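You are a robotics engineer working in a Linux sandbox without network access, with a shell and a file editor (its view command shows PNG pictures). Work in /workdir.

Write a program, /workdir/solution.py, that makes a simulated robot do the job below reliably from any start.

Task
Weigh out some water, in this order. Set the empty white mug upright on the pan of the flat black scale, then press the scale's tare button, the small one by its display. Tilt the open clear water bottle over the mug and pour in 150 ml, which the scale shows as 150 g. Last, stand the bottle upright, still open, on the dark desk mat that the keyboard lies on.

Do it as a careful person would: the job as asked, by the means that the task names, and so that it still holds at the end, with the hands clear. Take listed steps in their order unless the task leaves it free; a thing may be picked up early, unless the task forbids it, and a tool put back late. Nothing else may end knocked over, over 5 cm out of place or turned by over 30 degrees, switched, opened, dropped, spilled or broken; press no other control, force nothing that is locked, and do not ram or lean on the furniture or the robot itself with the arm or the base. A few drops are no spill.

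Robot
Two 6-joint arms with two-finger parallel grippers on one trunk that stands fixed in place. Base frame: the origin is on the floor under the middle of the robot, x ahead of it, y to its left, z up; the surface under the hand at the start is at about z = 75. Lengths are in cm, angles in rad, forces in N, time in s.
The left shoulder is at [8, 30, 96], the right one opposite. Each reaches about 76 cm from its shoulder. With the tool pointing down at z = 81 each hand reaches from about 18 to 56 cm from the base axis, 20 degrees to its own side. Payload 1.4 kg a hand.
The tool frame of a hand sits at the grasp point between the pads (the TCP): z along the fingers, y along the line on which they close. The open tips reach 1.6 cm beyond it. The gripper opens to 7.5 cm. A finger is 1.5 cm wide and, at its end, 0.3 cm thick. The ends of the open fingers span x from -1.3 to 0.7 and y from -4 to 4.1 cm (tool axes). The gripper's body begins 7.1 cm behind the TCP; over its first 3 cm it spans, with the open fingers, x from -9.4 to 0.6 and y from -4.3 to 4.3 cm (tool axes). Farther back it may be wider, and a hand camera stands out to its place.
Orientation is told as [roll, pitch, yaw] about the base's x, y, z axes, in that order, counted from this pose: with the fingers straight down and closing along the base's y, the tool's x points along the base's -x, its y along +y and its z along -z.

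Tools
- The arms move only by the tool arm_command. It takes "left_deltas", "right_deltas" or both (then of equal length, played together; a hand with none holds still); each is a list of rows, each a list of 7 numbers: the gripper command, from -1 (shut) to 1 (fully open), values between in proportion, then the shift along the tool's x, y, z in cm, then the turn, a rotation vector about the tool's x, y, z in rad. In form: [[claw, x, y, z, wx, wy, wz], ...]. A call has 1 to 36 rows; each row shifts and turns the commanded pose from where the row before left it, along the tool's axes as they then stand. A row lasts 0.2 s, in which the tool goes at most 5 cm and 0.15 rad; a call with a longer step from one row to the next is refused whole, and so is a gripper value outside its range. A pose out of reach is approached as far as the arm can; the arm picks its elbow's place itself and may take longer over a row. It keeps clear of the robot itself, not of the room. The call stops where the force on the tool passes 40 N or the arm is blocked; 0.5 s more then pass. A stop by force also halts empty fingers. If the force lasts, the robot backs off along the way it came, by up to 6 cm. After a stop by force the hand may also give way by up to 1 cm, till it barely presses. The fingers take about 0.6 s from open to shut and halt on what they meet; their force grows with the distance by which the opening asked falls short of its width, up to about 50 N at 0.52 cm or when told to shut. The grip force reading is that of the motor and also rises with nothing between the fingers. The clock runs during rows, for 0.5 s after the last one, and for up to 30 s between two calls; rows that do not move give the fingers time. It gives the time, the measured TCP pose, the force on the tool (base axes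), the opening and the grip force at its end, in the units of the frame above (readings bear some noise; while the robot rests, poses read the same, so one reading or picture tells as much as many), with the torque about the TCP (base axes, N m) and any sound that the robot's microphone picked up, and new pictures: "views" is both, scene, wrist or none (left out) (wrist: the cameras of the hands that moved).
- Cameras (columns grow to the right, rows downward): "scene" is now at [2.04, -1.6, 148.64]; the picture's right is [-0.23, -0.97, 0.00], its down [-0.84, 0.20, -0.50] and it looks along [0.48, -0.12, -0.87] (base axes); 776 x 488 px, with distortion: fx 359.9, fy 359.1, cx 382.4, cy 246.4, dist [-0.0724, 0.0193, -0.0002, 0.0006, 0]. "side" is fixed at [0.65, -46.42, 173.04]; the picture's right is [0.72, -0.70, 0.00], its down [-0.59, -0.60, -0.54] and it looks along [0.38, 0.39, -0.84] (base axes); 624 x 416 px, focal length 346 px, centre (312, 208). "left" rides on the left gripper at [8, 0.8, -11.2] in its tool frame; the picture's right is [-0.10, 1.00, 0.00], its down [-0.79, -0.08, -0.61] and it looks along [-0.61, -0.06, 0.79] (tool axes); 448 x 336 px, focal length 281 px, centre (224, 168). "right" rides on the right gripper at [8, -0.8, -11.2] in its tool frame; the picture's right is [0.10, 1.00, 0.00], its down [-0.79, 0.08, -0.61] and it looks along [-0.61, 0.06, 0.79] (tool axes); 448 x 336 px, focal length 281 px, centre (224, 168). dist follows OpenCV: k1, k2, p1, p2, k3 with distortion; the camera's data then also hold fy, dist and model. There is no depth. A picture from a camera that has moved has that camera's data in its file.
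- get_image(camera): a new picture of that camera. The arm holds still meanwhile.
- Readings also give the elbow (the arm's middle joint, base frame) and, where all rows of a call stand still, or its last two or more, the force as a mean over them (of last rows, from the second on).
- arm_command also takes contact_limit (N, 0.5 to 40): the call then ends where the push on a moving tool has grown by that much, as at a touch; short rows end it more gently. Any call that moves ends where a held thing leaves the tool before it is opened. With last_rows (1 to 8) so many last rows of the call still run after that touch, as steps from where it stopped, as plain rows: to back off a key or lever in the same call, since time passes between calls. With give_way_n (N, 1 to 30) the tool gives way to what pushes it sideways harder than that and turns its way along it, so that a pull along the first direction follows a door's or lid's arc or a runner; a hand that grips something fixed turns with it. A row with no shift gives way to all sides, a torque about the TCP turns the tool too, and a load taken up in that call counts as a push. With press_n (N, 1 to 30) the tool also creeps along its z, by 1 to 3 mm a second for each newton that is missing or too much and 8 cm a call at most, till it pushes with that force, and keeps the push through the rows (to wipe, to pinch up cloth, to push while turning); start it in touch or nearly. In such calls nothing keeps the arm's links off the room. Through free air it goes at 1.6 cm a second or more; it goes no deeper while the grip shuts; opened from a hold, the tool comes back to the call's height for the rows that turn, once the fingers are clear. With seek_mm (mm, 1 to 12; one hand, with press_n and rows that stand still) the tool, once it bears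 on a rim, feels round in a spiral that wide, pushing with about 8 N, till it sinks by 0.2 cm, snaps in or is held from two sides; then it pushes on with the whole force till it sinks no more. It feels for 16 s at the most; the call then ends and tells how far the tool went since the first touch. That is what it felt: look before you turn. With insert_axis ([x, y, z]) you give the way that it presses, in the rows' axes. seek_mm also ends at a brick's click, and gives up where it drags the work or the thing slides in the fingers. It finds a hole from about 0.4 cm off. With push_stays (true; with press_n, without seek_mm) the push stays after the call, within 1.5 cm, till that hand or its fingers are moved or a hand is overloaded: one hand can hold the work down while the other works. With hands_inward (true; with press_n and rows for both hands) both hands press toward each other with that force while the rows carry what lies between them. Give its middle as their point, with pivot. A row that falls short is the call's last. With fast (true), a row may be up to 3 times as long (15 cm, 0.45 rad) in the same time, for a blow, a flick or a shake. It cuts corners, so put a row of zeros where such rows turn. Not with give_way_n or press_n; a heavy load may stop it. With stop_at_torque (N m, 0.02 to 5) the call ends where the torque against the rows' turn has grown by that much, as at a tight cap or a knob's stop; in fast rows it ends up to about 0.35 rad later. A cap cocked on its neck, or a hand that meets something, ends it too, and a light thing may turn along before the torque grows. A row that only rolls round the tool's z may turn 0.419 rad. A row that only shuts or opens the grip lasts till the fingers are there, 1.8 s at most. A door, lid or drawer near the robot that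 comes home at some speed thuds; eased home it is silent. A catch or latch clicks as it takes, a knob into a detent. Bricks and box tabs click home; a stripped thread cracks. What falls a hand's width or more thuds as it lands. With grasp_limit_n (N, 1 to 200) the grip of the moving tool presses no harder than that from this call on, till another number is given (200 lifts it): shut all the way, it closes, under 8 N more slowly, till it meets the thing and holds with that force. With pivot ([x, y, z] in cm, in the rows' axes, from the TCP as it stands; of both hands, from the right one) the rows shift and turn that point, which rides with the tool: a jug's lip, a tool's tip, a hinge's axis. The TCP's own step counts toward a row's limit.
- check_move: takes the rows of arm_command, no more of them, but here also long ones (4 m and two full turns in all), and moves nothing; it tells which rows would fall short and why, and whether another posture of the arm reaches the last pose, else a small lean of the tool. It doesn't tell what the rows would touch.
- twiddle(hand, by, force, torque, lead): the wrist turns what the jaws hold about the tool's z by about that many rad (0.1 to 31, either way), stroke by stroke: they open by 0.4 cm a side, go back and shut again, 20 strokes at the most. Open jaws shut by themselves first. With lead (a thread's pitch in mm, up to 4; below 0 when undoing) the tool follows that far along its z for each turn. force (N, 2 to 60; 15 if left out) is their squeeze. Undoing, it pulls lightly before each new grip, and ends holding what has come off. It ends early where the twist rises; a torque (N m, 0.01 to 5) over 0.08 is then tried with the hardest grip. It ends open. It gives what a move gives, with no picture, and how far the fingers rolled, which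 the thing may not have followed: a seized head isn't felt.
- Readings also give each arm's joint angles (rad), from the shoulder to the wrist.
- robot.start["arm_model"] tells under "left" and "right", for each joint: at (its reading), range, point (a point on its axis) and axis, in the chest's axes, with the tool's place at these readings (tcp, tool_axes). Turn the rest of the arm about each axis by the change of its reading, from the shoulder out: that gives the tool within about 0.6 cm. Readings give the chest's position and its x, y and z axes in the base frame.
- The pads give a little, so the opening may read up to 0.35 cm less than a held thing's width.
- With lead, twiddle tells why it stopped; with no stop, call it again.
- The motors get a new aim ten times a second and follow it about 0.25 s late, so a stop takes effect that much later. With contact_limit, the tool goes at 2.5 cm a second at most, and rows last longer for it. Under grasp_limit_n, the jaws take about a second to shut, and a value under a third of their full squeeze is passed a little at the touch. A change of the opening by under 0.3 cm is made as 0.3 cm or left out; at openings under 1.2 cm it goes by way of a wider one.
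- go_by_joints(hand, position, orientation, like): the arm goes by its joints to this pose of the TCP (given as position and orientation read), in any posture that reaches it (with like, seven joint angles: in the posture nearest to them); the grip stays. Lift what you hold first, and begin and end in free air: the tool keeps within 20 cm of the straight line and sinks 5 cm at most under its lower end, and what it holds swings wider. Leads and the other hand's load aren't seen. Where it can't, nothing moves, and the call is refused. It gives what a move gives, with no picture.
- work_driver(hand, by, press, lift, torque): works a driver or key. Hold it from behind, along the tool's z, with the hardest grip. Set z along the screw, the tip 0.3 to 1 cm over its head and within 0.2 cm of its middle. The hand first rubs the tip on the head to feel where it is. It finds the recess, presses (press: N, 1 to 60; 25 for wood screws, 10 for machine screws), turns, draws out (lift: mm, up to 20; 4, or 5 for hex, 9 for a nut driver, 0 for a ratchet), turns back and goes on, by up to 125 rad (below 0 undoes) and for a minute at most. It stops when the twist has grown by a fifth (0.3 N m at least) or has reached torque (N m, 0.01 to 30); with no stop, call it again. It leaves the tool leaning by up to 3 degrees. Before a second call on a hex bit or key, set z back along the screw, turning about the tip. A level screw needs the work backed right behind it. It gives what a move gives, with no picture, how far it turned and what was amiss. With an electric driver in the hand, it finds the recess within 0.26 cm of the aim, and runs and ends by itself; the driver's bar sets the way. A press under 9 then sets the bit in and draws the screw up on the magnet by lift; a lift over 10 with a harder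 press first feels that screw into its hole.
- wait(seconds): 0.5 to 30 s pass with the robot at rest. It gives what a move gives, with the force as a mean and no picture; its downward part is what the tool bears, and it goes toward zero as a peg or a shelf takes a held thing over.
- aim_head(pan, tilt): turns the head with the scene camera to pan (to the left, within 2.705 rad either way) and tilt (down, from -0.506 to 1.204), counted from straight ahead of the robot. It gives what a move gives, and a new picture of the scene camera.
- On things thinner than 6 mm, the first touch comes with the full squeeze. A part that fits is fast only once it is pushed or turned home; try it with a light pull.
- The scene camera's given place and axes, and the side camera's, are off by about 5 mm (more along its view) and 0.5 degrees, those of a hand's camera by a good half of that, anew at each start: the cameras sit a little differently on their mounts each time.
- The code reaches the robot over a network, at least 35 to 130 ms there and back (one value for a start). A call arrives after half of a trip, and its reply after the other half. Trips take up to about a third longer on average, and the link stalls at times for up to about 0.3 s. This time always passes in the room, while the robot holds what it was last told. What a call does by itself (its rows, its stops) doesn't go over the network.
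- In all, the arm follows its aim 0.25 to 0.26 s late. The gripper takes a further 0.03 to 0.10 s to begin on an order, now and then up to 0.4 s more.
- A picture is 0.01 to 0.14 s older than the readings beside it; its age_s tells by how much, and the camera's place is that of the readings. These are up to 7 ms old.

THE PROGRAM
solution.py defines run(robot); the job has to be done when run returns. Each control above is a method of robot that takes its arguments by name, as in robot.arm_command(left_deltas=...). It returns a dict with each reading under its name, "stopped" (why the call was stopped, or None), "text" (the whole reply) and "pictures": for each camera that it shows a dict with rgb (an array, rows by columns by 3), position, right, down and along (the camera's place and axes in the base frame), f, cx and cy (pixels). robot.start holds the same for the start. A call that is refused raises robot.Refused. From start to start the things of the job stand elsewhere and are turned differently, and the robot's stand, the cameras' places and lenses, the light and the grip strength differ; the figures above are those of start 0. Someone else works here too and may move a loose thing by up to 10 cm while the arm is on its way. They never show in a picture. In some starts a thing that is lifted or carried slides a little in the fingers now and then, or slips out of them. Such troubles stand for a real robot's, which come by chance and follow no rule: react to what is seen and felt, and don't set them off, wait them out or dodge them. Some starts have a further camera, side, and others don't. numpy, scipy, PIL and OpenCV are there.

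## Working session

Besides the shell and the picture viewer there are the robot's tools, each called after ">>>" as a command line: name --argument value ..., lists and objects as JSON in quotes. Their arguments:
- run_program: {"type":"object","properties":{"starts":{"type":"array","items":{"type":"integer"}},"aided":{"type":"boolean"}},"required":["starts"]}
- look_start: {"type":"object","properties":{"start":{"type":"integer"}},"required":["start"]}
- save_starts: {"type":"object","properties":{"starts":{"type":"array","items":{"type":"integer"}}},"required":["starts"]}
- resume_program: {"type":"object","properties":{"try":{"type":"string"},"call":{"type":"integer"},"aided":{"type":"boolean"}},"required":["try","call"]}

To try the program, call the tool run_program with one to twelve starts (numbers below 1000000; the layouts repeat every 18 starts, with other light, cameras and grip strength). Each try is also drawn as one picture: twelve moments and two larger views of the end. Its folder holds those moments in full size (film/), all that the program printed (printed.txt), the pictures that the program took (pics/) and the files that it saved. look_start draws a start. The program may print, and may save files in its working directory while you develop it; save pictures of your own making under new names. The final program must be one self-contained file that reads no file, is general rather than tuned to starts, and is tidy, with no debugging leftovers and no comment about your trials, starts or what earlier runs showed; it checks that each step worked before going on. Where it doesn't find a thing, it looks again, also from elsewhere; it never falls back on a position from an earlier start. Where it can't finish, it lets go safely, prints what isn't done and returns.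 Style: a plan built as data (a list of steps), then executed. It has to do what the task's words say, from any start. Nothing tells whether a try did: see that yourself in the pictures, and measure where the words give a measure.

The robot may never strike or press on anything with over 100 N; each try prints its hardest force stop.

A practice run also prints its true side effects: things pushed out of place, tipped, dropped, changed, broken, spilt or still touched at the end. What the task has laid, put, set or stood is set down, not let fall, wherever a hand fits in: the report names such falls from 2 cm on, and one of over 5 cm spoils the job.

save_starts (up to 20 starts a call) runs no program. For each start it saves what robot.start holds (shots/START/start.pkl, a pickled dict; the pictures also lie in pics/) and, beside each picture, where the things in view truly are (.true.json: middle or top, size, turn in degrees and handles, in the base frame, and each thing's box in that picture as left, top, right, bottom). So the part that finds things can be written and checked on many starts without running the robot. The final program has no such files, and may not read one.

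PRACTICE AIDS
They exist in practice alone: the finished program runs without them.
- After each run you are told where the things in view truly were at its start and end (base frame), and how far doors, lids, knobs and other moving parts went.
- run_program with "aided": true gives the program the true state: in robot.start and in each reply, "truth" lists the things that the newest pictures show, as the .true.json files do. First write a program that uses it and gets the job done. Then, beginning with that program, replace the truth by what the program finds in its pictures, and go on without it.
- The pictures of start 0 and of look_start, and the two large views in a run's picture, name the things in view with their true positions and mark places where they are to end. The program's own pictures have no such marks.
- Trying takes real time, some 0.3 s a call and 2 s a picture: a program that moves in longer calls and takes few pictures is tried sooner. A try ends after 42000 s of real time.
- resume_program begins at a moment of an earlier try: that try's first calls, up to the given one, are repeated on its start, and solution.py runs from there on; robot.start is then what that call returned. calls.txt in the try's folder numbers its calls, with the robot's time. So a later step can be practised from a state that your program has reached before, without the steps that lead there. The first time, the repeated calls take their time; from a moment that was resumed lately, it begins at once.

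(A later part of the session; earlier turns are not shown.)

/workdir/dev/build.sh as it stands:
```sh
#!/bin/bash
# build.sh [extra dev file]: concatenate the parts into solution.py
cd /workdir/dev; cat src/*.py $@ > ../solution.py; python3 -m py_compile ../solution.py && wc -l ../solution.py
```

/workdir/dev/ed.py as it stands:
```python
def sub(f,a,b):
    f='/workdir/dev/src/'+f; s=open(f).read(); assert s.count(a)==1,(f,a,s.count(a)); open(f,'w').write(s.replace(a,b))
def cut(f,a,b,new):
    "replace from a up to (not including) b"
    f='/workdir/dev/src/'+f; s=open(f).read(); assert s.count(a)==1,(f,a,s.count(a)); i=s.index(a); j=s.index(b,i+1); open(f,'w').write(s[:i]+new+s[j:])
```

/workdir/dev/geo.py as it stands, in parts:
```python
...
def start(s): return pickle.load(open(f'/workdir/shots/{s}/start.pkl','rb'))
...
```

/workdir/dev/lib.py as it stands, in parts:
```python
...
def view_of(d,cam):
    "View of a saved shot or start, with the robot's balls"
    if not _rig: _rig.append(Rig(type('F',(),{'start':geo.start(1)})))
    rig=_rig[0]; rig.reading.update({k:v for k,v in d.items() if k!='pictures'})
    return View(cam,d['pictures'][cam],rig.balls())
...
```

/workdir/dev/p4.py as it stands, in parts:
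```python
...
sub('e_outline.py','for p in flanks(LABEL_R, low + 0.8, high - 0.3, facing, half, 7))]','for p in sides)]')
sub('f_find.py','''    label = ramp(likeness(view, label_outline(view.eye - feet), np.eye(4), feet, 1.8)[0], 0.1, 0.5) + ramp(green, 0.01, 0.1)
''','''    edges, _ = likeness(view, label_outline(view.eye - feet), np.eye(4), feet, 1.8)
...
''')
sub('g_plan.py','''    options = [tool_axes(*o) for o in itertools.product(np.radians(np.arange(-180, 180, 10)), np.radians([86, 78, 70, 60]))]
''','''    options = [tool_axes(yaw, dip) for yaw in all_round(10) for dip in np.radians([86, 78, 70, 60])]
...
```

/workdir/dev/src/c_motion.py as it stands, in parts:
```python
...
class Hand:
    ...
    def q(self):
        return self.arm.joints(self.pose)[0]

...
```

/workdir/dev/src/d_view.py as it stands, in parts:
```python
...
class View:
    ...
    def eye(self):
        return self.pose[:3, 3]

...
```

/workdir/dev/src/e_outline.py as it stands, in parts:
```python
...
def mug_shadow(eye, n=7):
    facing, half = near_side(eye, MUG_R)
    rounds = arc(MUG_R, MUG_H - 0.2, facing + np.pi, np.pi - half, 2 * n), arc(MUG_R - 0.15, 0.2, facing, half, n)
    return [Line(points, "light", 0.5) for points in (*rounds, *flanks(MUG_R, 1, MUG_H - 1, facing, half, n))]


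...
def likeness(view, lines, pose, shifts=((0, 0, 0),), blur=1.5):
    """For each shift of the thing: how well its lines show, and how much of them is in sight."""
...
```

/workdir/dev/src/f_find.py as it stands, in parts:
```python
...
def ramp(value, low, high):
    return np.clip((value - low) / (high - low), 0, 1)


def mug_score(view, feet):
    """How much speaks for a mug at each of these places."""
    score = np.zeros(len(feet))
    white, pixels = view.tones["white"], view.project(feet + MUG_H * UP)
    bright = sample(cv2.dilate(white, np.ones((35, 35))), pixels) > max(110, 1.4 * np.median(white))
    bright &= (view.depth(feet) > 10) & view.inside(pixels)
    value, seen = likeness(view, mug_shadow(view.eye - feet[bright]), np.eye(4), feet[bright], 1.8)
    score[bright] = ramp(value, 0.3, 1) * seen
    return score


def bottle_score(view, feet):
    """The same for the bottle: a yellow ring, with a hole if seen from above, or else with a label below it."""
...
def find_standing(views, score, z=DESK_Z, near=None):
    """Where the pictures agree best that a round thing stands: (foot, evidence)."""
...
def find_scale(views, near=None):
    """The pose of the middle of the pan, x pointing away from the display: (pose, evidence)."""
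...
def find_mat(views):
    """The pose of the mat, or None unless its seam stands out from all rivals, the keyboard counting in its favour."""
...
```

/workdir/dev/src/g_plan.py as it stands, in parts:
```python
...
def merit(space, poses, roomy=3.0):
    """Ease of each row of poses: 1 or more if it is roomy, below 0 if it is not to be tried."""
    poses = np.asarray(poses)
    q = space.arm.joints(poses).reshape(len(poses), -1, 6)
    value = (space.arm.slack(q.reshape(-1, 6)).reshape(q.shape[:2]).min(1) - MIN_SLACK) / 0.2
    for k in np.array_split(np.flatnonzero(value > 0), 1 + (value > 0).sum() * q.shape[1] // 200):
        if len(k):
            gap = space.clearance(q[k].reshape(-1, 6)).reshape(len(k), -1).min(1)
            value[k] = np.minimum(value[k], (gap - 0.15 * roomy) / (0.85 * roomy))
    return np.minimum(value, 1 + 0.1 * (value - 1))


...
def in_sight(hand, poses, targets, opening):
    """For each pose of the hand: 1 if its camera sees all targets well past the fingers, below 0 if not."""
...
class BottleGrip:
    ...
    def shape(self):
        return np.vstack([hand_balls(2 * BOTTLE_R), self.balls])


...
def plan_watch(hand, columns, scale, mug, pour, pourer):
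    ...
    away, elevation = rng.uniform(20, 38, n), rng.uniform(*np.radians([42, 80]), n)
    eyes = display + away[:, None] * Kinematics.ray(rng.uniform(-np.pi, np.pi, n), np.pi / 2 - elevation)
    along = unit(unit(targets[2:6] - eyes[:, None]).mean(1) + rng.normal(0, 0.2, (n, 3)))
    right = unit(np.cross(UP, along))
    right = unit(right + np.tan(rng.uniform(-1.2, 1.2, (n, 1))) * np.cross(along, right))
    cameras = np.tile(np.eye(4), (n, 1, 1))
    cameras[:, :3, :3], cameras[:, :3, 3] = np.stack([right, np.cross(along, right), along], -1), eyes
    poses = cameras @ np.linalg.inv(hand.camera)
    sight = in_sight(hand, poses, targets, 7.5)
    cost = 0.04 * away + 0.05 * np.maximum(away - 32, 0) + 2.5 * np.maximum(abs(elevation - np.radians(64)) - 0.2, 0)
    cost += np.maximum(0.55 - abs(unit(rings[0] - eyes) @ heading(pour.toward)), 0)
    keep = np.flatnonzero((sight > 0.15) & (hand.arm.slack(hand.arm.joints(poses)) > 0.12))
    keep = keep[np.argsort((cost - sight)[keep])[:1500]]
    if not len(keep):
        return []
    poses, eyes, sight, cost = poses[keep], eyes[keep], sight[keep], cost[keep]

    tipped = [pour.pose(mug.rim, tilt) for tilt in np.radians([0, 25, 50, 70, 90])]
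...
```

>>> run_program --starts '[200,201,202,203,204,205,206,207,208,209,210,211]'

```text
start 200: the program ran to its end; ended at 199 s after 172 calls; force stops 0; side effects: none; picture: runs/020_start200/film.png
truly, at the start (base frame, cm): mug middle [36.2, -27.8, 79.7], turned -82.0 degrees; parts scale pan top [44.8, -1.0, 76.8], turned -90.0 degrees; parts scale tare button middle [34.4, -6.5, 76.9], slid to -0.0 (shut 0.0, open 0.2); water bottle middle [34.7, 13.6, 85.6], turned 134.0 degrees; desk mat middle [65.9, 36.5, 75.1], turned -93.0 degrees; lid middle [35.0, 35.0, 75.6], turned -90.0 degrees; space bar middle [62.4, 45.8, 76.2], slid to -0.0 (shut 0.0, open 0.2); Alt Gr key middle [65.5, 40.8, 76.2], slid to -0.0 (shut 0.0, open 0.2); right Ctrl key middle [66.7, 39.0, 76.2], slid to -0.0 (shut 0.0, open 0.2); left arrow key middle [67.3, 37.2, 76.2], slid to -0.0 (shut 0.0, open 0.2); Alt key middle [59.4, 50.6, 76.2], slid to -0.0 (shut 0.0, open 0.2); Menu key middle [58.4, 52.2, 76.1], slid to -0.0 (shut 0.0, open 0.2); down arrow key middle [68.2, 35.6, 76.2], slid to -0.0 (shut 0.0, open 0.2); parts scale middle [43.0, -1.0, 75.9], turned -90.0 degrees; N key middle [64.9, 45.2, 76.4], slid to -0.0 (shut 0.0, open 0.2); B key middle [63.9, 46.7, 76.4], slid to -0.0 (shut 0.0, open 0.2)
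truly, at the end (base frame, cm): mug middle [45.2, -3.6, 81.5], turned -86.0 degrees; parts scale pan top [44.8, -1.0, 76.8], turned -90.0 degrees; parts scale tare button middle [34.4, -6.5, 76.9], slid to -0.0 (shut 0.0, open 0.2); water bottle middle [72.0, 24.5, 85.9], turned 159.0 degrees; desk mat middle [65.9, 36.6, 75.1], turned -93.0 degrees
truly, parts that move: parts scale tare button slides from 0 (shut) to 2 (open) mm: -0 at the start, -0 to 1.1 on the way, -0 at the end; space bar slides from 0 (shut) to 2 (open) mm: -0 at the start, -0 to -0 on the way, -0 at the end; Alt Gr key slides from 0 (shut) to 2 (open) mm: -0 at the start, -0 to -0 on the way, -0 at the end; right Ctrl key slides from 0 (shut) to 2 (open) mm: -0 at the start, -0 to -0 on the way, -0 at the end; left arrow key slides from 0 (shut) to 2 (open) mm: -0 at the start, -0 to -0 on the way, -0 at the end; Alt key slides from 0 (shut) to 2 (open) mm: -0 at the start, -0 to -0 on the way, -0 at the end; Menu key slides from 0 (shut) to 2 (open) mm: -0 at the start, -0 to -0 on the way, -0 at the end; down arrow key slides from 0 (shut) to 2 (open) mm: -0 at the start, -0 to -0 on the way, -0 at the end
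Done; the scale shows 154 g.

start 201: the program ran to its end; ended at 199 s after 191 calls; force stops 0; side effects: none; picture: runs/020_start201/film.png
truly, at the start (base frame, cm): mug middle [46.4, -31.2, 79.7], turned -120.0 degrees; parts scale pan top [54.8, -1.0, 76.8], turned -90.0 degrees; parts scale tare button middle [44.4, -6.5, 76.9], slid to -0.0 (shut 0.0, open 0.2); water bottle middle [38.9, 27.2, 85.6], turned 48.0 degrees; desk mat middle [75.9, 36.5, 75.1], turned -93.0 degrees; lid middle [45.0, 35.0, 75.6], turned -90.0 degrees; space bar middle [72.4, 45.8, 76.2], slid to -0.0 (shut 0.0, open 0.2); Alt Gr key middle [75.5, 40.8, 76.2], slid to -0.0 (shut 0.0, open 0.2); right Ctrl key middle [76.7, 39.0, 76.2], slid to -0.0 (shut 0.0, open 0.2); left arrow key middle [77.3, 37.2, 76.2], slid to -0.0 (shut 0.0, open 0.2); Alt key middle [69.4, 50.6, 76.2], slid to -0.0 (shut 0.0, open 0.2); down arrow key middle [78.2, 35.6, 76.2], slid to -0.0 (shut 0.0, open 0.2); Menu key middle [68.4, 52.2, 76.1], slid to -0.0 (shut 0.0, open 0.2); N key middle [74.9, 45.2, 76.4], slid to -0.0 (shut 0.0, open 0.2); B key middle [73.9, 46.7, 76.4], slid to -0.0 (shut 0.0, open 0.2); M key middle [75.9, 43.6, 76.4], slid to -0.0 (shut 0.0, open 0.2)
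truly, at the end (base frame, cm): mug middle [54.0, -3.7, 81.5], turned -96.0 degrees; parts scale pan top [54.8, -1.0, 76.8], turned -90.0 degrees; parts scale tare button middle [44.4, -6.5, 76.9], slid to -0.0 (shut 0.0, open 0.2); water bottle middle [69.4, 26.1, 85.9], turned 50.0 degrees; desk mat middle [75.9, 36.5, 75.1], turned -93.0 degrees
truly, parts that move: parts scale tare button slides from 0 (shut) to 2 (open) mm: -0 at the start, -0 to 2 on the way, -0 at the end; space bar slides from 0 (shut) to 2 (open) mm: -0 at the start, -0 to -0 on the way, -0 at the end; Alt Gr key slides from 0 (shut) to 2 (open) mm: -0 at the start, -0 to -0 on the way, -0 at the end; right Ctrl key slides from 0 (shut) to 2 (open) mm: -0 at the start, -0 to -0 on the way, -0 at the end; left arrow key slides from 0 (shut) to 2 (open) mm: -0 at the start, -0 to -0 on the way, -0 at the end; Alt key slides from 0 (shut) to 2 (open) mm: -0 at the start, -0 to -0 on the way, -0 at the end; down arrow key slides from 0 (shut) to 2 (open) mm: -0 at the start, -0 to -0 on the way, -0 at the end; Menu key slides from 0 (shut) to 2 (open) mm: -0 at the start, -0 to -0 on the way, -0 at the end
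Done; the scale shows 148 g.

start 202: the program did not end by itself; ended at 81 s after 56 calls; force stops 0; side effects: none; picture: runs/020_start202/film.png
truly, at the start (base frame, cm): mug middle [42.8, -24.7, 79.7], turned 158.0 degrees; parts scale pan top [49.8, -6.0, 76.8], turned -90.0 degrees; parts scale tare button middle [39.4, -11.5, 76.9], slid to -0.0 (shut 0.0, open 0.2); water bottle middle [49.4, 15.1, 85.6], turned -69.0 degrees; desk mat middle [70.9, 31.5, 75.1], turned -93.0 degrees; lid middle [40.0, 30.0, 75.6], turned -90.0 degrees; parts scale middle [48.0, -6.0, 75.9], turned -90.0 degrees; Alt key middle [64.4, 45.6, 76.2], slid to -0.0 (shut 0.0, open 0.2); Menu key middle [63.4, 47.2, 76.1], slid to -0.0 (shut 0.0, open 0.2); space bar middle [67.4, 40.8, 76.2], slid to -0.0 (shut 0.0, open 0.2); X key middle [65.9, 46.5, 76.4], slid to -0.0 (shut 0.0, open 0.2); Z key middle [64.9, 48.1, 76.4], slid to -0.0 (shut 0.0, open 0.2); Alt Gr key middle [70.5, 35.8, 76.2], slid to -0.0 (shut 0.0, open 0.2); left Shift key middle [63.3, 50.7, 76.3], slid to -0.0 (shut 0.0, open 0.2); N key middle [69.9, 40.2, 76.4], slid to -0.0 (shut 0.0, open 0.2); right Ctrl key middle [71.7, 34.0, 76.2], slid to -0.0 (shut 0.0, open 0.2)
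truly, at the end (base frame, cm): mug middle [49.3, -9.4, 81.5], turned -93.0 degrees; parts scale tare button middle [39.4, -11.5, 76.9], slid to -0.0 (shut 0.0, open 0.2); water bottle middle [49.4, 15.1, 85.6], turned -69.0 degrees; desk mat middle [70.9, 31.5, 75.1], turned -93.0 degrees; parts scale middle [48.0, -6.0, 75.9], turned -90.0 degrees; memory card middle [67.8, 4.8, 75.1], turned -50.0 degrees; memory card middle [72.8, 5.4, 75.1], turned -108.0 degrees; blue backup stick middle [77.5, -1.3, 75.4], turned 20.0 degrees; lid middle [40.0, 30.0, 75.6], turned -90.0 degrees; spare drive middle [78.8, 5.0, 75.1], turned -66.0 degrees; orange rescue stick middle [82.2, -2.3, 75.4], turned -15.0 degrees
truly, parts that move: parts scale tare button slides from 0 (shut) to 2 (open) mm: -0 at the start, -0 to 2 on the way, -0 at the end; Alt key slides from 0 (shut) to 2 (open) mm: -0 at the start, -0 to -0 on the way, -0 at the end; Menu key slides from 0 (shut) to 2 (open) mm: -0 at the start, -0 to -0 on the way, -0 at the end; space bar slides from 0 (shut) to 2 (open) mm: -0 at the start, -0 to -0 on the way, -0 at the end; X key slides from 0 (shut) to 2 (open) mm: -0 at the start, -0 to -0 on the way, -0 at the end; Z key slides from 0 (shut) to 2 (open) mm: -0 at the start, -0 to -0 on the way, -0 at the end; Alt Gr key slides from 0 (shut) to 2 (open) mm: -0 at the start, -0 to -0 on the way, -0 at the end; left Shift key slides from 0 (shut) to 2 (open) mm: -0 at the start, -0 to -0 on the way, -0 at the end

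start 203: the program ran to its end; ended at 215 s after 220 calls; force stops 0; side effects: none; picture: runs/020_start203/film.png
truly, at the start (base frame, cm): mug middle [53.1, -20.6, 79.7], turned 57.0 degrees; parts scale pan top [49.8, -1.0, 76.8], turned -90.0 degrees; parts scale tare button middle [39.4, -6.5, 76.9], slid to -0.0 (shut 0.0, open 0.2); water bottle middle [45.5, 21.2, 85.6], turned 2.0 degrees; desk mat middle [70.9, 36.5, 75.1], turned -93.0 degrees; lid middle [40.0, 35.0, 75.6], turned -90.0 degrees; parts scale middle [48.0, -1.0, 75.9], turned -90.0 degrees; space bar middle [67.4, 45.8, 76.2], slid to -0.0 (shut 0.0, open 0.2); Alt key middle [64.4, 50.6, 76.2], slid to -0.0 (shut 0.0, open 0.2); Menu key middle [63.4, 52.2, 76.1], slid to -0.0 (shut 0.0, open 0.2); Alt Gr key middle [70.5, 40.8, 76.2], slid to -0.0 (shut 0.0, open 0.2); FN key middle [62.4, 53.8, 76.1], slid to -0.0 (shut 0.0, open 0.2); right Ctrl key middle [71.7, 39.0, 76.2], slid to -0.0 (shut 0.0, open 0.2); left arrow key middle [72.3, 37.2, 76.2], slid to -0.0 (shut 0.0, open 0.2); left Ctrl key middle [61.3, 55.6, 76.1], slid to -0.0 (shut 0.0, open 0.2); V key middle [67.9, 48.3, 76.4], slid to -0.0 (shut 0.0, open 0.2)
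truly, at the end (base frame, cm): mug middle [50.8, -1.1, 81.5], turned 24.0 degrees; parts scale pan top [49.8, -1.0, 76.8], turned -90.0 degrees; parts scale tare button middle [39.4, -6.5, 76.9], slid to -0.0 (shut 0.0, open 0.2); water bottle middle [64.9, 25.9, 85.9], turned 10.0 degrees; desk mat middle [70.9, 36.5, 75.1], turned -93.0 degrees
truly, parts that move: parts scale tare button slides from 0 (shut) to 2 (open) mm: -0 at the start, -0 to 2 on the way, -0 at the end; space bar slides from 0 (shut) to 2 (open) mm: -0 at the start, -0 to -0 on the way, -0 at the end; Alt key slides from 0 (shut) to 2 (open) mm: -0 at the start, -0 to -0 on the way, -0 at the end; Menu key slides from 0 (shut) to 2 (open) mm: -0 at the start, -0 to -0 on the way, -0 at the end; Alt Gr key slides from 0 (shut) to 2 (open) mm: -0 at the start, -0 to -0 on the way, -0 at the end; FN key slides from 0 (shut) to 2 (open) mm: -0 at the start, -0 to -0 on the way, -0 at the end; right Ctrl key slides from 0 (shut) to 2 (open) mm: -0 at the start, -0 to -0 on the way, -0 at the end; left arrow key slides from 0 (shut) to 2 (open) mm: -0 at the start, -0 to -0 on the way, -0 at the end
Done; the scale shows 151 g.

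start 204: the program ran to its end; ended at 208 s after 209 calls; force stops 0; side effects: none; picture: runs/020_start204/film.png
truly, at the start (base frame, cm): mug middle [59.1, -30.7, 79.7], turned -4.0 degrees; parts scale pan top [54.8, -11.0, 76.8], turned -90.0 degrees; parts scale tare button middle [44.4, -16.5, 76.9], slid to -0.0 (shut 0.0, open 0.2); water bottle middle [40.4, 11.4, 85.6], turned -86.0 degrees; desk mat middle [75.9, 26.5, 75.1], turned -93.0 degrees; lid middle [45.0, 25.0, 75.6], turned -90.0 degrees; parts scale middle [53.0, -11.0, 75.9], turned -90.0 degrees; left Ctrl key middle [66.3, 45.6, 76.1], slid to -0.0 (shut 0.0, open 0.2); FN key middle [67.4, 43.8, 76.1], slid to -0.0 (shut 0.0, open 0.2); Menu key middle [68.4, 42.2, 76.1], slid to -0.0 (shut 0.0, open 0.2); Alt key middle [69.4, 40.6, 76.2], slid to -0.0 (shut 0.0, open 0.2); left Shift key middle [68.3, 45.7, 76.3], slid to -0.0 (shut 0.0, open 0.2); Z key middle [69.9, 43.1, 76.4], slid to -0.0 (shut 0.0, open 0.2); space bar middle [72.4, 35.8, 76.2], slid to -0.0 (shut 0.0, open 0.2); X key middle [70.9, 41.5, 76.4], slid to -0.0 (shut 0.0, open 0.2); C key middle [71.9, 39.9, 76.4], slid to -0.0 (shut 0.0, open 0.2)
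truly, at the end (base frame, cm): mug middle [56.2, -9.3, 81.5], turned -26.0 degrees; parts scale pan top [54.8, -11.0, 76.8], turned -90.0 degrees; parts scale tare button middle [44.4, -16.5, 76.9], slid to -0.0 (shut 0.0, open 0.2); water bottle middle [69.8, 15.6, 85.9], turned -87.0 degrees; desk mat middle [75.9, 26.5, 75.1], turned -93.0 degrees
truly, parts that move: parts scale tare button slides from 0 (shut) to 2 (open) mm: -0 at the start, -0 to 1.6 on the way, -0 at the end; left Ctrl key slides from 0 (shut) to 2 (open) mm: -0 at the start, -0 to -0 on the way, -0 at the end; FN key slides from 0 (shut) to 2 (open) mm: -0 at the start, -0 to -0 on the way, -0 at the end; Menu key slides from 0 (shut) to 2 (open) mm: -0 at the start, -0 to -0 on the way, -0 at the end; Alt key slides from 0 (shut) to 2 (open) mm: -0 at the start, -0 to -0 on the way, -0 at the end; left Shift key slides from 0 (shut) to 2 (open) mm: -0 at the start, -0 to -0 on the way, -0 at the end; Z key slides from 0 (shut) to 2 (open) mm: -0 at the start, -0 to -0 on the way, -0 at the end; space bar slides from 0 (shut) to 2 (open) mm: -0 at the start, -0 to -0 on the way, -0 at the end
Done; the scale shows 152 g.

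start 205: the program did not end by itself; ended at 68 s after 54 calls; force stops 0; side effects: none; picture: runs/020_start205/film.png
truly, at the start (base frame, cm): mug middle [47.9, -31.2, 79.7], turned -32.0 degrees; parts scale pan top [49.8, -11.0, 76.8], turned -90.0 degrees; parts scale tare button middle [39.4, -16.5, 76.9], slid to -0.0 (shut 0.0, open 0.2); water bottle middle [37.1, 10.6, 85.6], turned 118.0 degrees; desk mat middle [70.9, 26.5, 75.1], turned -93.0 degrees; lid middle [40.0, 25.0, 75.6], turned -90.0 degrees; parts scale middle [48.0, -11.0, 75.9], turned -90.0 degrees; FN key middle [62.4, 43.8, 76.1], slid to -0.0 (shut 0.0, open 0.2); left Ctrl key middle [61.3, 45.6, 76.1], slid to -0.0 (shut 0.0, open 0.2); Menu key middle [63.4, 42.2, 76.1], slid to -0.0 (shut 0.0, open 0.2); Alt key middle [64.4, 40.6, 76.2], slid to -0.0 (shut 0.0, open 0.2); left Shift key middle [63.3, 45.7, 76.3], slid to -0.0 (shut 0.0, open 0.2); Z key middle [64.9, 43.1, 76.4], slid to -0.0 (shut 0.0, open 0.2); space bar middle [67.4, 35.8, 76.2], slid to -0.0 (shut 0.0, open 0.2); X key middle [65.9, 41.5, 76.4], slid to -0.0 (shut 0.0, open 0.2); C key middle [66.9, 39.9, 76.4], slid to -0.0 (shut 0.0, open 0.2)
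truly, at the end (base frame, cm): mug middle [51.3, -13.2, 81.5], turned -35.0 degrees; parts scale pan top [49.8, -11.0, 76.8], turned -90.0 degrees; parts scale tare button middle [39.4, -16.5, 76.9], slid to -0.0 (shut 0.0, open 0.2); water bottle middle [37.1, 10.6, 85.6], turned 118.0 degrees; desk mat middle [70.9, 26.5, 75.1], turned -93.0 degrees; parts scale middle [48.0, -11.0, 75.9], turned -90.0 degrees; memory card middle [67.8, -0.2, 75.1], turned -50.0 degrees; memory card middle [72.8, 0.4, 75.1], turned -108.0 degrees; blue backup stick middle [77.5, -6.3, 75.4], turned 20.0 degrees; lid middle [40.0, 25.0, 75.6], turned -90.0 degrees; spare drive middle [78.8, 0.0, 75.1], turned -66.0 degrees
truly, parts that move: parts scale tare button slides from 0 (shut) to 2 (open) mm: -0 at the start, -0 to 1.4 on the way, -0 at the end; FN key slides from 0 (shut) to 2 (open) mm: -0 at the start, -0 to -0 on the way, -0 at the end; left Ctrl key slides from 0 (shut) to 2 (open) mm: -0 at the start, -0 to -0 on the way, -0 at the end; Menu key slides from 0 (shut) to 2 (open) mm: -0 at the start, -0 to -0 on the way, -0 at the end; Alt key slides from 0 (shut) to 2 (open) mm: -0 at the start, -0 to -0 on the way, -0 at the end; left Shift key slides from 0 (shut) to 2 (open) mm: -0 at the start, -0 to -0 on the way, -0 at the end; Z key slides from 0 (shut) to 2 (open) mm: -0 at the start, -0 to -0 on the way, -0 at the end; space bar slides from 0 (shut) to 2 (open) mm: -0 at the start, -0 to -0 on the way, -0 at the end

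start 206: the program ran to its end; ended at 224 s after 220 calls; force stops 0; side effects: none; picture: runs/020_start206/film.png
truly, at the start (base frame, cm): mug middle [41.2, -28.3, 79.7], turned 0.0 degrees; parts scale pan top [44.8, -1.0, 76.8], turned -90.0 degrees; parts scale tare button middle [34.4, -6.5, 76.9], slid to -0.0 (shut 0.0, open 0.2); water bottle middle [30.9, 13.4, 85.6], turned 96.0 degrees; desk mat middle [65.9, 36.5, 75.1], turned -93.0 degrees; lid middle [35.0, 35.0, 75.6], turned -90.0 degrees; space bar middle [62.4, 45.8, 76.2], slid to -0.0 (shut 0.0, open 0.2); Alt Gr key middle [65.5, 40.8, 76.2], slid to -0.0 (shut 0.0, open 0.2); right Ctrl key middle [66.7, 39.0, 76.2], slid to -0.0 (shut 0.0, open 0.2); parts scale middle [43.0, -1.0, 75.9], turned -90.0 degrees; Alt key middle [59.4, 50.6, 76.2], slid to -0.0 (shut 0.0, open 0.2); left arrow key middle [67.3, 37.2, 76.2], slid to -0.0 (shut 0.0, open 0.2); Menu key middle [58.4, 52.2, 76.1], slid to -0.0 (shut 0.0, open 0.2); down arrow key middle [68.2, 35.6, 76.2], slid to -0.0 (shut 0.0, open 0.2); N key middle [64.9, 45.2, 76.4], slid to -0.0 (shut 0.0, open 0.2); B key middle [63.9, 46.7, 76.4], slid to -0.0 (shut 0.0, open 0.2)
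truly, at the end (base frame, cm): mug middle [45.6, -2.3, 81.5], turned -17.0 degrees; parts scale pan top [44.8, -1.0, 76.8], turned -90.0 degrees; parts scale tare button middle [34.4, -6.5, 76.9], slid to -0.0 (shut 0.0, open 0.2); water bottle middle [58.6, 26.3, 85.9], turned 128.0 degrees; desk mat middle [65.9, 36.5, 75.1], turned -93.0 degrees
truly, parts that move: parts scale tare button slides from 0 (shut) to 2 (open) mm: -0 at the start, -0 to 2 on the way, -0 at the end; space bar slides from 0 (shut) to 2 (open) mm: -0 at the start, -0 to -0 on the way, -0 at the end; Alt Gr key slides from 0 (shut) to 2 (open) mm: -0 at the start, -0 to -0 on the way, -0 at the end; right Ctrl key slides from 0 (shut) to 2 (open) mm: -0 at the start, -0 to -0 on the way, -0 at the end; Alt key slides from 0 (shut) to 2 (open) mm: -0 at the start, -0 to -0 on the way, -0 at the end; left arrow key slides from 0 (shut) to 2 (open) mm: -0 at the start, -0 to -0 on the way, -0 at the end; Menu key slides from 0 (shut) to 2 (open) mm: -0 at the start, -0 to -0 on the way, -0 at the end; down arrow key slides from 0 (shut) to 2 (open) mm: -0 at the start, -0 to -0 on the way, -0 at the end
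Could not pick up the mug: the hand's camera does not see the mug where it should be.
Done; the scale shows 152 g.

start 207: the program ran to its end; ended at 211 s after 180 calls; force stops 0; side effects: none; picture: runs/020_start207/film.png
truly, at the start (base frame, cm): mug middle [45.2, -19.9, 79.7], turned -142.0 degrees; parts scale pan top [44.8, -1.0, 76.8], turned -90.0 degrees; parts scale tare button middle [34.4, -6.5, 76.9], slid to -0.0 (shut 0.0, open 0.2); water bottle middle [39.3, 27.1, 85.6], turned -41.0 degrees; desk mat middle [65.9, 36.5, 75.1], turned -93.0 degrees; lid middle [35.0, 35.0, 75.6], turned -90.0 degrees; left arrow key middle [67.3, 37.2, 76.2], slid to -0.0 (shut 0.0, open 0.2); right Ctrl key middle [66.7, 39.0, 76.2], slid to -0.0 (shut 0.0, open 0.2); down arrow key middle [68.2, 35.6, 76.2], slid to -0.0 (shut 0.0, open 0.2); right arrow key middle [69.3, 34.0, 76.2], slid to -0.0 (shut 0.0, open 0.2); up arrow key middle [69.1, 36.1, 76.3], slid to -0.0 (shut 0.0, open 0.2); space bar middle [62.4, 45.8, 76.2], slid to -0.0 (shut 0.0, open 0.2); full stop key middle [67.9, 40.4, 76.4], slid to -0.0 (shut 0.0, open 0.2); Comma key middle [66.9, 42.0, 76.4], slid to -0.0 (shut 0.0, open 0.2); Slash key middle [68.9, 38.8, 76.4], slid to -0.0 (shut 0.0, open 0.2); M key middle [65.9, 43.6, 76.4], slid to -0.0 (shut 0.0, open 0.2)
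truly, at the end (base frame, cm): mug middle [45.1, -3.0, 81.5], turned -105.0 degrees; parts scale pan top [44.8, -1.0, 76.8], turned -90.0 degrees; parts scale tare button middle [34.4, -6.5, 76.9], slid to -0.0 (shut 0.0, open 0.2); water bottle middle [62.1, 24.8, 85.9], turned -60.0 degrees; desk mat middle [65.9, 36.6, 75.1], turned -93.0 degrees; lid middle [35.0, 35.0, 75.6], turned -90.0 degrees
truly, parts that move: parts scale tare button slides from 0 (shut) to 2 (open) mm: -0 at the start, -0 to 0.9 on the way, -0 at the end; left arrow key slides from 0 (shut) to 2 (open) mm: -0 at the start, -0 to -0 on the way, -0 at the end; right Ctrl key slides from 0 (shut) to 2 (open) mm: -0 at the start, -0 to -0 on the way, -0 at the end; down arrow key slides from 0 (shut) to 2 (open) mm: -0 at the start, -0 to -0 on the way, -0 at the end; right arrow key slides from 0 (shut) to 2 (open) mm: -0 at the start, -0 to -0 on the way, -0 at the end; up arrow key slides from 0 (shut) to 2 (open) mm: -0 at the start, -0 to -0 on the way, -0 at the end; space bar slides from 0 (shut) to 2 (open) mm: -0 at the start, -0 to -0 on the way, -0 at the end; full stop key slides from 0 (shut) to 2 (open) mm: -0 at the start, -0 to -0 on the way, -0 at the end
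Done; the scale shows 155 g.

start 208: the program ran to its end; ended at 213 s after 182 calls; force stops 0; side effects: none; picture: runs/020_start208/film.png
truly, at the start (base frame, cm): mug middle [52.9, 8.7, 79.7], turned 123.0 degrees; parts scale pan top [39.5, 31.0, 76.8], turned -45.0 degrees; parts scale tare button middle [36.0, 19.7, 76.9], slid to -0.0 (shut 0.0, open 0.2); water bottle middle [17.0, 51.0, 85.6], turned 156.0 degrees; desk mat middle [27.8, 72.4, 75.1], turned -48.0 degrees; parts scale middle [38.2, 29.7, 75.9], turned -45.0 degrees; memory card middle [44.5, 51.3, 75.1], turned -5.0 degrees; memory card middle [47.7, 55.3, 75.1], turned -63.0 degrees; blue backup stick middle [55.7, 53.9, 75.4], turned 65.0 degrees; spare drive middle [52.2, 59.3, 75.1], turned -21.0 degrees; orange rescue stick middle [59.7, 56.5, 75.4], turned 30.0 degrees; lid middle [7.1, 49.5, 75.6], turned -45.0 degrees
truly, at the end (base frame, cm): mug middle [41.0, 31.9, 81.5], turned 67.0 degrees; parts scale pan top [39.5, 31.0, 76.8], turned -45.0 degrees; parts scale tare button middle [36.0, 19.7, 76.9], slid to -0.0 (shut 0.0, open 0.2); water bottle middle [37.1, 62.4, 85.9], turned 164.0 degrees; desk mat middle [27.8, 72.4, 75.1], turned -48.0 degrees; lid middle [7.1, 49.5, 75.6], turned -45.0 degrees
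truly, parts that move: parts scale tare button slides from 0 (shut) to 2 (open) mm: -0 at the start, -0 to 2 on the way, -0 at the end; top pedestal drawer slides from 0 (shut) to 455 (open) mm: 0 at the start, 0 to 0 on the way, 0 at the end; Alt key slides from 0 (shut) to 2 (open) mm: -0 at the start, -0 to -0 on the way, -0 at the end; space bar slides from 0 (shut) to 2 (open) mm: -0 at the start, -0 to -0 on the way, -0 at the end; Menu key slides from 0 (shut) to 2 (open) mm: -0 at the start, -0 to -0 on the way, -0 at the end; FN key slides from 0 (shut) to 2 (open) mm: -0 at the start, -0 to -0 on the way, -0 at the end; left Ctrl key slides from 0 (shut) to 2 (open) mm: -0 at the start, -0 to -0 on the way, -0 at the end; Alt Gr key slides from 0 (shut) to 2 (open) mm: -0 at the start, -0 to -0 on the way, -0 at the end
Done; the scale shows 149 g.

start 209: the program ran to its end; ended at 237 s after 200 calls; force stops 0; side effects: none; picture: runs/020_start209/film.png
truly, at the start (base frame, cm): mug middle [44.9, -40.7, 79.7], turned 25.0 degrees; parts scale pan top [49.8, -11.0, 76.8], turned -90.0 degrees; parts scale tare button middle [39.4, -16.5, 76.9], slid to -0.0 (shut 0.0, open 0.2); water bottle middle [36.2, 12.8, 85.6], turned 7.0 degrees; desk mat middle [70.9, 26.5, 75.1], turned -93.0 degrees; lid middle [40.0, 25.0, 75.6], turned -90.0 degrees; FN key middle [62.4, 43.8, 76.1], slid to -0.0 (shut 0.0, open 0.2); left Ctrl key middle [61.3, 45.6, 76.1], slid to -0.0 (shut 0.0, open 0.2); Menu key middle [63.4, 42.2, 76.1], slid to -0.0 (shut 0.0, open 0.2); Alt key middle [64.4, 40.6, 76.2], slid to -0.0 (shut 0.0, open 0.2); left Shift key middle [63.3, 45.7, 76.3], slid to -0.0 (shut 0.0, open 0.2); space bar middle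 [67.4, 35.8, 76.2], slid to -0.0 (shut 0.0, open 0.2); Z key middle [64.9, 43.1, 76.4], slid to -0.0 (shut 0.0, open 0.2); X key middle [65.9, 41.5, 76.4], slid to -0.0 (shut 0.0, open 0.2); C key middle [66.9, 39.9, 76.4], slid to -0.0 (shut 0.0, open 0.2); V key middle [67.9, 38.3, 76.4], slid to -0.0 (shut 0.0, open 0.2)
truly, at the end (base frame, cm): mug middle [51.0, -13.3, 81.5], turned -18.0 degrees; parts scale tare button middle [39.4, -16.5, 76.9], slid to -0.0 (shut 0.0, open 0.2); water bottle middle [66.4, 14.3, 85.9], turned 24.0 degrees; desk mat middle [70.9, 26.6, 75.1], turned -93.0 degrees
truly, parts that move: parts scale tare button slides from 0 (shut) to 2 (open) mm: -0 at the start, -0 to 2 on the way, -0 at the end; FN key slides from 0 (shut) to 2 (open) mm: -0 at the start, -0 to -0 on the way, -0 at the end; left Ctrl key slides from 0 (shut) to 2 (open) mm: -0 at the start, -0 to -0 on the way, -0 at the end; Menu key slides from 0 (shut) to 2 (open) mm: -0 at the start, -0 to -0 on the way, -0 at the end; Alt key slides from 0 (shut) to 2 (open) mm: -0 at the start, -0 to -0 on the way, -0 at the end; left Shift key slides from 0 (shut) to 2 (open) mm: -0 at the start, -0 to -0 on the way, -0 at the end; space bar slides from 0 (shut) to 2 (open) mm: -0 at the start, -0 to -0 on the way, -0 at the end; Z key slides from 0 (shut) to 2 (open) mm: -0 at the start, -0 to -0 on the way, -0 at the end
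Could not pick up the mug: the hand's camera does not see the mug where it should be.
Done; the scale shows 148 g.

start 210: the program ran to its end; ended at 426 s after 312 calls; force stops 0; side effects: none; picture: runs/020_start210/film.png
truly, at the start (base frame, cm): mug middle [57.9, -31.2, 79.7], turned -103.0 degrees; parts scale pan top [54.8, -6.0, 76.8], turned -90.0 degrees; parts scale tare button middle [44.4, -11.5, 76.9], slid to -0.0 (shut 0.0, open 0.2); water bottle middle [53.4, 10.3, 85.6], turned 137.0 degrees; desk mat middle [75.9, 31.5, 75.1], turned -93.0 degrees; lid middle [45.0, 30.0, 75.6], turned -90.0 degrees; FN key middle [67.4, 48.8, 76.1], slid to -0.0 (shut 0.0, open 0.2); Menu key middle [68.4, 47.2, 76.1], slid to -0.0 (shut 0.0, open 0.2); left Ctrl key middle [66.3, 50.6, 76.1], slid to -0.0 (shut 0.0, open 0.2); Alt key middle [69.4, 45.6, 76.2], slid to -0.0 (shut 0.0, open 0.2); space bar middle [72.4, 40.8, 76.2], slid to -0.0 (shut 0.0, open 0.2); Z key middle [69.9, 48.1, 76.4], slid to -0.0 (shut 0.0, open 0.2); left Shift key middle [68.3, 50.7, 76.3], slid to -0.0 (shut 0.0, open 0.2); X key middle [70.9, 46.5, 76.4], slid to -0.0 (shut 0.0, open 0.2); C key middle [71.9, 44.9, 76.4], slid to -0.0 (shut 0.0, open 0.2); V key middle [72.9, 43.3, 76.4], slid to -0.0 (shut 0.0, open 0.2)
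truly, at the end (base frame, cm): mug middle [54.7, -8.3, 81.5], turned -90.0 degrees; parts scale pan top [54.8, -6.0, 76.8], turned -90.0 degrees; parts scale tare button middle [44.4, -11.5, 76.9], slid to -0.0 (shut 0.0, open 0.2); water bottle middle [68.1, 22.1, 85.9], turned 142.0 degrees; desk mat middle [75.9, 31.6, 75.1], turned -93.0 degrees
truly, parts that move: parts scale tare button slides from 0 (shut) to 2 (open) mm: -0 at the start, -0 to 2 on the way, -0 at the end; FN key slides from 0 (shut) to 2 (open) mm: -0 at the start, -0 to -0 on the way, -0 at the end; Menu key slides from 0 (shut) to 2 (open) mm: -0 at the start, -0 to -0 on the way, -0 at the end; left Ctrl key slides from 0 (shut) to 2 (open) mm: -0 at the start, -0 to -0 on the way, -0 at the end; Alt key slides from 0 (shut) to 2 (open) mm: -0 at the start, -0 to -0 on the way, -0 at the end; space bar slides from 0 (shut) to 2 (open) mm: -0 at the start, -0 to -0 on the way, -0 at the end; Z key slides from 0 (shut) to 2 (open) mm: -0 at the start, -0 to -0 on the way, -0 at the end; left Shift key slides from 0 (shut) to 2 (open) mm: -0 at the start, -0 to -0 on the way, -0 at the end
Could not pick up the bottle: the left hand did not get where it should.
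Could not pick up the bottle: the left hand did not get where it should.
Could not pick up the bottle: the left hand did not get where it should.
Done; the scale shows 148 g.

start 211: the program ran to its end; ended at 210 s after 178 calls; force stops 0; side effects: none; picture: runs/020_start211/film.png
truly, at the start (base frame, cm): mug middle [45.4, -28.2, 79.7], turned 1.0 degrees; parts scale pan top [44.8, -6.0, 76.8], turned -90.0 degrees; parts scale tare button middle [34.4, -11.5, 76.9], slid to -0.0 (shut 0.0, open 0.2); water bottle middle [32.9, 16.0, 85.6], turned 12.0 degrees; desk mat middle [65.9, 31.5, 75.1], turned -93.0 degrees; lid middle [35.0, 30.0, 75.6], turned -90.0 degrees; parts scale middle [43.0, -6.0, 75.9], turned -90.0 degrees; space bar middle [62.4, 40.8, 76.2], slid to -0.0 (shut 0.0, open 0.2); Alt key middle [59.4, 45.6, 76.2], slid to -0.0 (shut 0.0, open 0.2); Menu key middle [58.4, 47.2, 76.1], slid to -0.0 (shut 0.0, open 0.2); FN key middle [57.4, 48.8, 76.1], slid to -0.0 (shut 0.0, open 0.2); Alt Gr key middle [65.5, 35.8, 76.2], slid to -0.0 (shut 0.0, open 0.2); left Ctrl key middle [56.3, 50.6, 76.1], slid to -0.0 (shut 0.0, open 0.2); V key middle [62.9, 43.3, 76.4], slid to -0.0 (shut 0.0, open 0.2); C key middle [61.9, 44.9, 76.4], slid to -0.0 (shut 0.0, open 0.2); B key middle [63.9, 41.7, 76.4], slid to -0.0 (shut 0.0, open 0.2)
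truly, at the end (base frame, cm): mug middle [46.9, -8.0, 81.5], turned -22.0 degrees; parts scale pan top [44.8, -6.0, 76.8], turned -90.0 degrees; parts scale tare button middle [34.4, -11.5, 76.9], slid to -0.0 (shut 0.0, open 0.2); water bottle middle [60.7, 18.2, 85.9], turned 9.0 degrees; desk mat middle [65.9, 31.6, 75.1], turned -93.0 degrees
truly, parts that move: parts scale tare button slides from 0 (shut) to 2 (open) mm: -0 at the start, -0 to 0.7 on the way, -0 at the end; space bar slides from 0 (shut) to 2 (open) mm: -0 at the start, -0 to -0 on the way, -0 at the end; Alt key slides from 0 (shut) to 2 (open) mm: -0 at the start, -0 to -0 on the way, -0 at the end; Menu key slides from 0 (shut) to 2 (open) mm: -0 at the start, -0 to -0 on the way, -0 at the end; FN key slides from 0 (shut) to 2 (open) mm: -0 at the start, -0 to -0 on the way, -0 at the end; Alt Gr key slides from 0 (shut) to 2 (open) mm: -0 at the start, -0 to -0 on the way, -0 at the end; left Ctrl key slides from 0 (shut) to 2 (open) mm: -0 at the start, -0 to -0 on the way, -0 at the end; V key slides from 0 (shut) to 2 (open) mm: -0 at the start, -0 to -0 on the way, -0 at the end
Done; the scale shows 149 g.
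```

```bash
cd /workdir/runs; ls 020_start202 020_start205; tail -5 020_start202/printed.txt 020_start205/printed.txt; tail -n 4 020_start202/calls.txt 020_start205/calls.txt | cut -c1-200; sed -n 54,60p 020_start203/calls.txt | cut -c1-150; free -m; nproc; dmesg 2>/dev/null | tail -8; cat /sys/fs/cgroup/memory.max /sys/fs/cgroup/memory.events 2>/dev/null
```

```text
020_start202:
calls.txt
film
film.png
pics
printed.txt
solution.py

020_start205:
calls.txt
film
film.png
pics
printed.txt
solution.py
==> 020_start202/calls.txt <==
53 79.9 s wait
54 79.9 s get_image
55 80.5 s get_image
56 80.5 s get_image

==> 020_start205/calls.txt <==
51 67.1 s wait
52 67.2 s get_image
53 67.8 s get_image
54 67.9 s get_image
54 85.7 s arm_command
55 85.7 s get_image
56 87.7 s wait
57 87.7 s get_image
58 89.1 s wait
59 89.1 s get_image
60 89.2 s get_image
               total        used        free      shared  buff/cache   available
Mem:            3984         352        3630          13         232        3632
Swap:              0           0           0
2tail: option used in invalid context -- 5
```

```bash
cd /workdir/runs; cat 020_start202/printed.txt 020_start205/printed.txt; cd ../dev; cat > memtest.py <<'EOF'
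import resource,sys,runpy,time
sys.argv=sys.argv[1:]
runpy.run_path(sys.argv[0],run_name='__main__')
print('peak MB',resource.getrusage(resource.RUSAGE_SELF).ru_maxrss//1024)
EOF
python memtest.py mock3.py 100 101 n | cut -c1-150; python memtest.py mock3.py 0 1 t | cut -c1-150; ls -la --time-style=full-iso ../runs/020_start20[0-7]/calls.txt ../runs/020_start20[0-7]/solution.py ../runs/020_start20[25]/pics/05* | awk '{print $7,$9}'
```

```text
100 s 2 mug [ 40. -33.] bot [44. 22.] l g0 tow -105 tw 45 posts 396 cpu 14 OK
peak MB 1510
0 s 10 mug [53.  9.] bot [17. 51.] l g3 tow -128 tw 45 posts 736 cpu 11 OK
peak MB 1510
00:00:00.000000000 ../runs/020_start200/calls.txt
08:40:19.284109830 ../runs/020_start200/solution.py
00:00:00.000000000 ../runs/020_start201/calls.txt
08:39:46.443281584 ../runs/020_start201/solution.py
00:00:00.000000000 ../runs/020_start202/calls.txt
00:00:00.000000000 ../runs/020_start202/pics/050_right.json
00:00:00.000000000 ../runs/020_start202/pics/050_right.png
00:00:00.000000000 ../runs/020_start202/pics/051_right.json
00:00:00.000000000 ../runs/020_start202/pics/051_right.png
00:00:00.000000000 ../runs/020_start202/pics/053_right.json
00:00:00.000000000 ../runs/020_start202/pics/053_right.png
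00:00:00.000000000 ../runs/020_start202/pics/056_right.json
00:00:00.000000000 ../runs/020_start202/pics/056_right.png
08:39:46.108098384 ../runs/020_start202/solution.py
00:00:00.000000000 ../runs/020_start203/calls.txt
08:40:01.235301845 ../runs/020_start203/solution.py
00:00:00.000000000 ../runs/020_start204/calls.txt
08:40:52.015035373 ../runs/020_start204/solution.py
00:00:00.000000000 ../runs/020_start205/calls.txt
00:00:00.000000000 ../runs/020_start205/pics/053_right.json
00:00:00.000000000 ../runs/020_start205/pics/053_right.png
08:39:45.866890565 ../runs/020_start205/solution.py
00:00:00.000000000 ../runs/020_start206/calls.txt
08:40:19.028589069 ../runs/020_start206/solution.py
00:00:00.000000000 ../runs/020_start207/calls.txt
08:40:18.178827843 ../runs/020_start207/solution.py
```

```bash
cd /workdir/dev; cat > p5.py <<'EOF'
from ed import *
sub('g_plan.py','''    sight = in_sight(hand, poses, targets, 7.5)
''','''    sight = np.concatenate([in_sight(hand, part, targets, 7.5) for part in np.array_split(poses, n // 500)])
''')
sub('g_plan.py','1 + (value > 0).sum() * q.shape[1] // 200','1 + (value > 0).sum() * q.shape[1] // 50')
EOF
python p5.py; ./build.sh; python memtest.py mock3.py 100 101 n | cut -c1-150; python memtest.py mock3.py 0 1 t | cut -c1-150
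cat > t44.py <<'EOF'
from lib import *
import resource
def mb(): return resource.getrusage(resource.RUSAGE_SELF).ru_maxrss//1024
run='017_start82'; fs=sorted(glob.glob(f'/workdir/runs/{run}/shot_*.pkl'))[:14]; S=[pickle.load(open(f,'rb')) for f in fs]
V=[view_of(d,os.path.basename(f)[9:-4]) for d,f in zip(S,fs)]; print(mb())
for W in (V[:2],V):
  for nm,f in(('scale',lambda:find_scale(W)),('mat',lambda:find_mat(W)),('bottle',lambda:find_standing(W,bottle_score)),('mug',lambda:find_standing(W,mug_score))):
    t=time.process_time(); f(); print(len(W),nm,mb(),round(time.process_time()-t,1))
EOF
python t44.py
```

```text
1987 ../solution.py
100 s 2 mug [ 40. -33.] bot [44. 22.] l g0 tow -105 tw 45 posts 396 cpu 12 OK
peak MB 150
0 s 10 mug [53.  9.] bot [17. 51.] l g3 tow -128 tw 45 posts 736 cpu 8 OK
peak MB 151
112
2 scale 169 1.4
2 mat 169 3.0
2 bottle 169 0.2
2 mug 349 1.1
14 scale 349 10.0
14 mat 349 19.0
14 bottle 349 1.3
14 mug 448 4.8
```

```bash
cd /workdir/dev; python - <<'EOF'
from ed import *
sub('f_find.py','''    value, seen = likeness(view, mug_shadow(view.eye - feet[bright]), np.eye(4), feet[bright], 1.8)
    score[bright] = ramp(value, 0.3, 1) * seen
''','''    for part in np.array_split(np.flatnonzero(bright), 1 + bright.sum() // 4000):
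        value, seen = likeness(view, mug_shadow(view.eye - feet[part]), np.eye(4), feet[part], 1.8)
        score[part] = ramp(value, 0.3, 1) * seen
''')
EOF
python t44.py | grep mug; python - <<'EOF'
import sys; sys.path.insert(0,'/workdir/dev')
from lib import *
v=view_of(geo.start(1),'scene'); print(mug_score(v,np.array([[0,0,-500.]])),bottle_score(v,np.array([[0,0,500.]])))
EOF
./build.sh devtools.py; sed -n 60,135p ../runs/020_start210/calls.txt | awk '{printf "%s:%s:%s ",$1,$2,substr($4,1,3)}'; ls ../runs/020_start210/film
```

```text
2 mug 169 0.8
14 mug 256 4.2
[0.] [0.]
2052 ../solution.py
60:87.1:get 61:92.3:arm 62:92.4:get 63:94.1:arm 64:94.9:arm 65:95.0:get 66:97.0:arm 67:97.8:arm 68:97.8:get 69:99.5:arm 70:99.7:get 71:101.4:arm 72:101.5:get 73:103.7:arm 74:106.3:arm 75:106.4:get 76:108.3:arm 77:108.4:get 78:110.3:arm 79:111.3:arm 80:111.4:get 81:114.1:arm 82:115.5:arm 83:116.9:arm 84:118.1:arm 85:120.7:arm 86:123.8:arm 87:125.6:arm 88:130.4:arm 89:135.2:arm 90:135.3:get 91:135.4:get 92:140.6:get 93:140.7:get 94:155.7:arm 95:155.8:get 96:157.8:wai 97:158.0:get 98:159.4:wai 99:159.5:get 100:159.7:get 101:159.9:get 102:164.8:arm 103:165.0:get 104:166.5:arm 105:167.3:arm 106:168.1:arm 107:168.9:arm 108:169.0:get 109:170.9:arm 110:171.8:arm 111:172.7:arm 112:173.5:arm 113:173.6:get 114:175.3:arm 115:176.3:arm 116:176.4:get 117:178.1:arm 118:178.2:get 119:180.4:arm 120:181.2:arm 121:183.2:arm 122:183.3:get 123:185.2:arm 124:185.3:get 125:187.2:arm 126:187.3:get 127:189.9:arm 128:191.3:arm 129:192.6:arm 130:193.8:arm 131:196.4:arm 132:199.5:arm 133:201.7:arm 134:206.5:arm 135:212.1:arm 00_0s.png
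01_29s.png
02_53s.png
03_83s.png
04_104s.png
05_130s.png
06_168s.png
07_212s.png
08_247s.png
09_286s.png
10_358s.png
11_426s.png
```

>>> run_program --starts '[210]' --aided true

```text
start 210: the program ran to its end; ended at 626 s after 446 calls; force stops 0; side effects: none; picture: runs/021_start210/film.png
truly, at the start (base frame, cm): mug middle [57.9, -31.2, 79.7], turned -103.0 degrees; parts scale pan top [54.8, -6.0, 76.8], turned -90.0 degrees; parts scale tare button middle [44.4, -11.5, 76.9], slid to -0.0 (shut 0.0, open 0.2); water bottle middle [53.4, 10.3, 85.6], turned 137.0 degrees; desk mat middle [75.9, 31.5, 75.1], turned -93.0 degrees; lid middle [45.0, 30.0, 75.6], turned -90.0 degrees; FN key middle [67.4, 48.8, 76.1], slid to -0.0 (shut 0.0, open 0.2); Menu key middle [68.4, 47.2, 76.1], slid to -0.0 (shut 0.0, open 0.2); left Ctrl key middle [66.3, 50.6, 76.1], slid to -0.0 (shut 0.0, open 0.2); Alt key middle [69.4, 45.6, 76.2], slid to -0.0 (shut 0.0, open 0.2); space bar middle [72.4, 40.8, 76.2], slid to -0.0 (shut 0.0, open 0.2); Z key middle [69.9, 48.1, 76.4], slid to -0.0 (shut 0.0, open 0.2); left Shift key middle [68.3, 50.7, 76.3], slid to -0.0 (shut 0.0, open 0.2); X key middle [70.9, 46.5, 76.4], slid to -0.0 (shut 0.0, open 0.2); C key middle [71.9, 44.9, 76.4], slid to -0.0 (shut 0.0, open 0.2); V key middle [72.9, 43.3, 76.4], slid to -0.0 (shut 0.0, open 0.2)
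truly, at the end (base frame, cm): mug middle [54.7, -8.8, 81.5], turned -87.0 degrees; parts scale pan top [54.8, -6.0, 76.8], turned -90.0 degrees; parts scale tare button middle [44.4, -11.5, 76.9], slid to -0.0 (shut 0.0, open 0.2); water bottle middle [68.2, 21.6, 85.9], turned 139.0 degrees; desk mat middle [75.9, 31.6, 75.1], turned -93.0 degrees
truly, parts that move: parts scale tare button slides from 0 (shut) to 2 (open) mm: -0 at the start, -0 to 2 on the way, -0 at the end; FN key slides from 0 (shut) to 2 (open) mm: -0 at the start, -0 to -0 on the way, -0 at the end; Menu key slides from 0 (shut) to 2 (open) mm: -0 at the start, -0 to -0 on the way, -0 at the end; left Ctrl key slides from 0 (shut) to 2 (open) mm: -0 at the start, -0 to -0 on the way, -0 at the end; Alt key slides from 0 (shut) to 2 (open) mm: -0 at the start, -0 to -0 on the way, -0 at the end; space bar slides from 0 (shut) to 2 (open) mm: -0 at the start, -0 to -0 on the way, -0 at the end; Z key slides from 0 (shut) to 2 (open) mm: -0 at the start, -0 to -0 on the way, -0 at the end; left Shift key slides from 0 (shut) to 2 (open) mm: -0 at the start, -0 to -0 on the way, -0 at the end
Could not pick up the bottle: the left hand did not get where it should.
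Could not pick up the bottle: the left hand did not get where it should.
Could not pick up the bottle: the left hand did not get where it should.
Could not pick up the bottle: the left hand did not get where it should.
Could not pick up the bottle: the left hand did not get where it should.
Could not pick up the bottle: the left hand did not get where it should.
Done; the scale shows 150 g.
```

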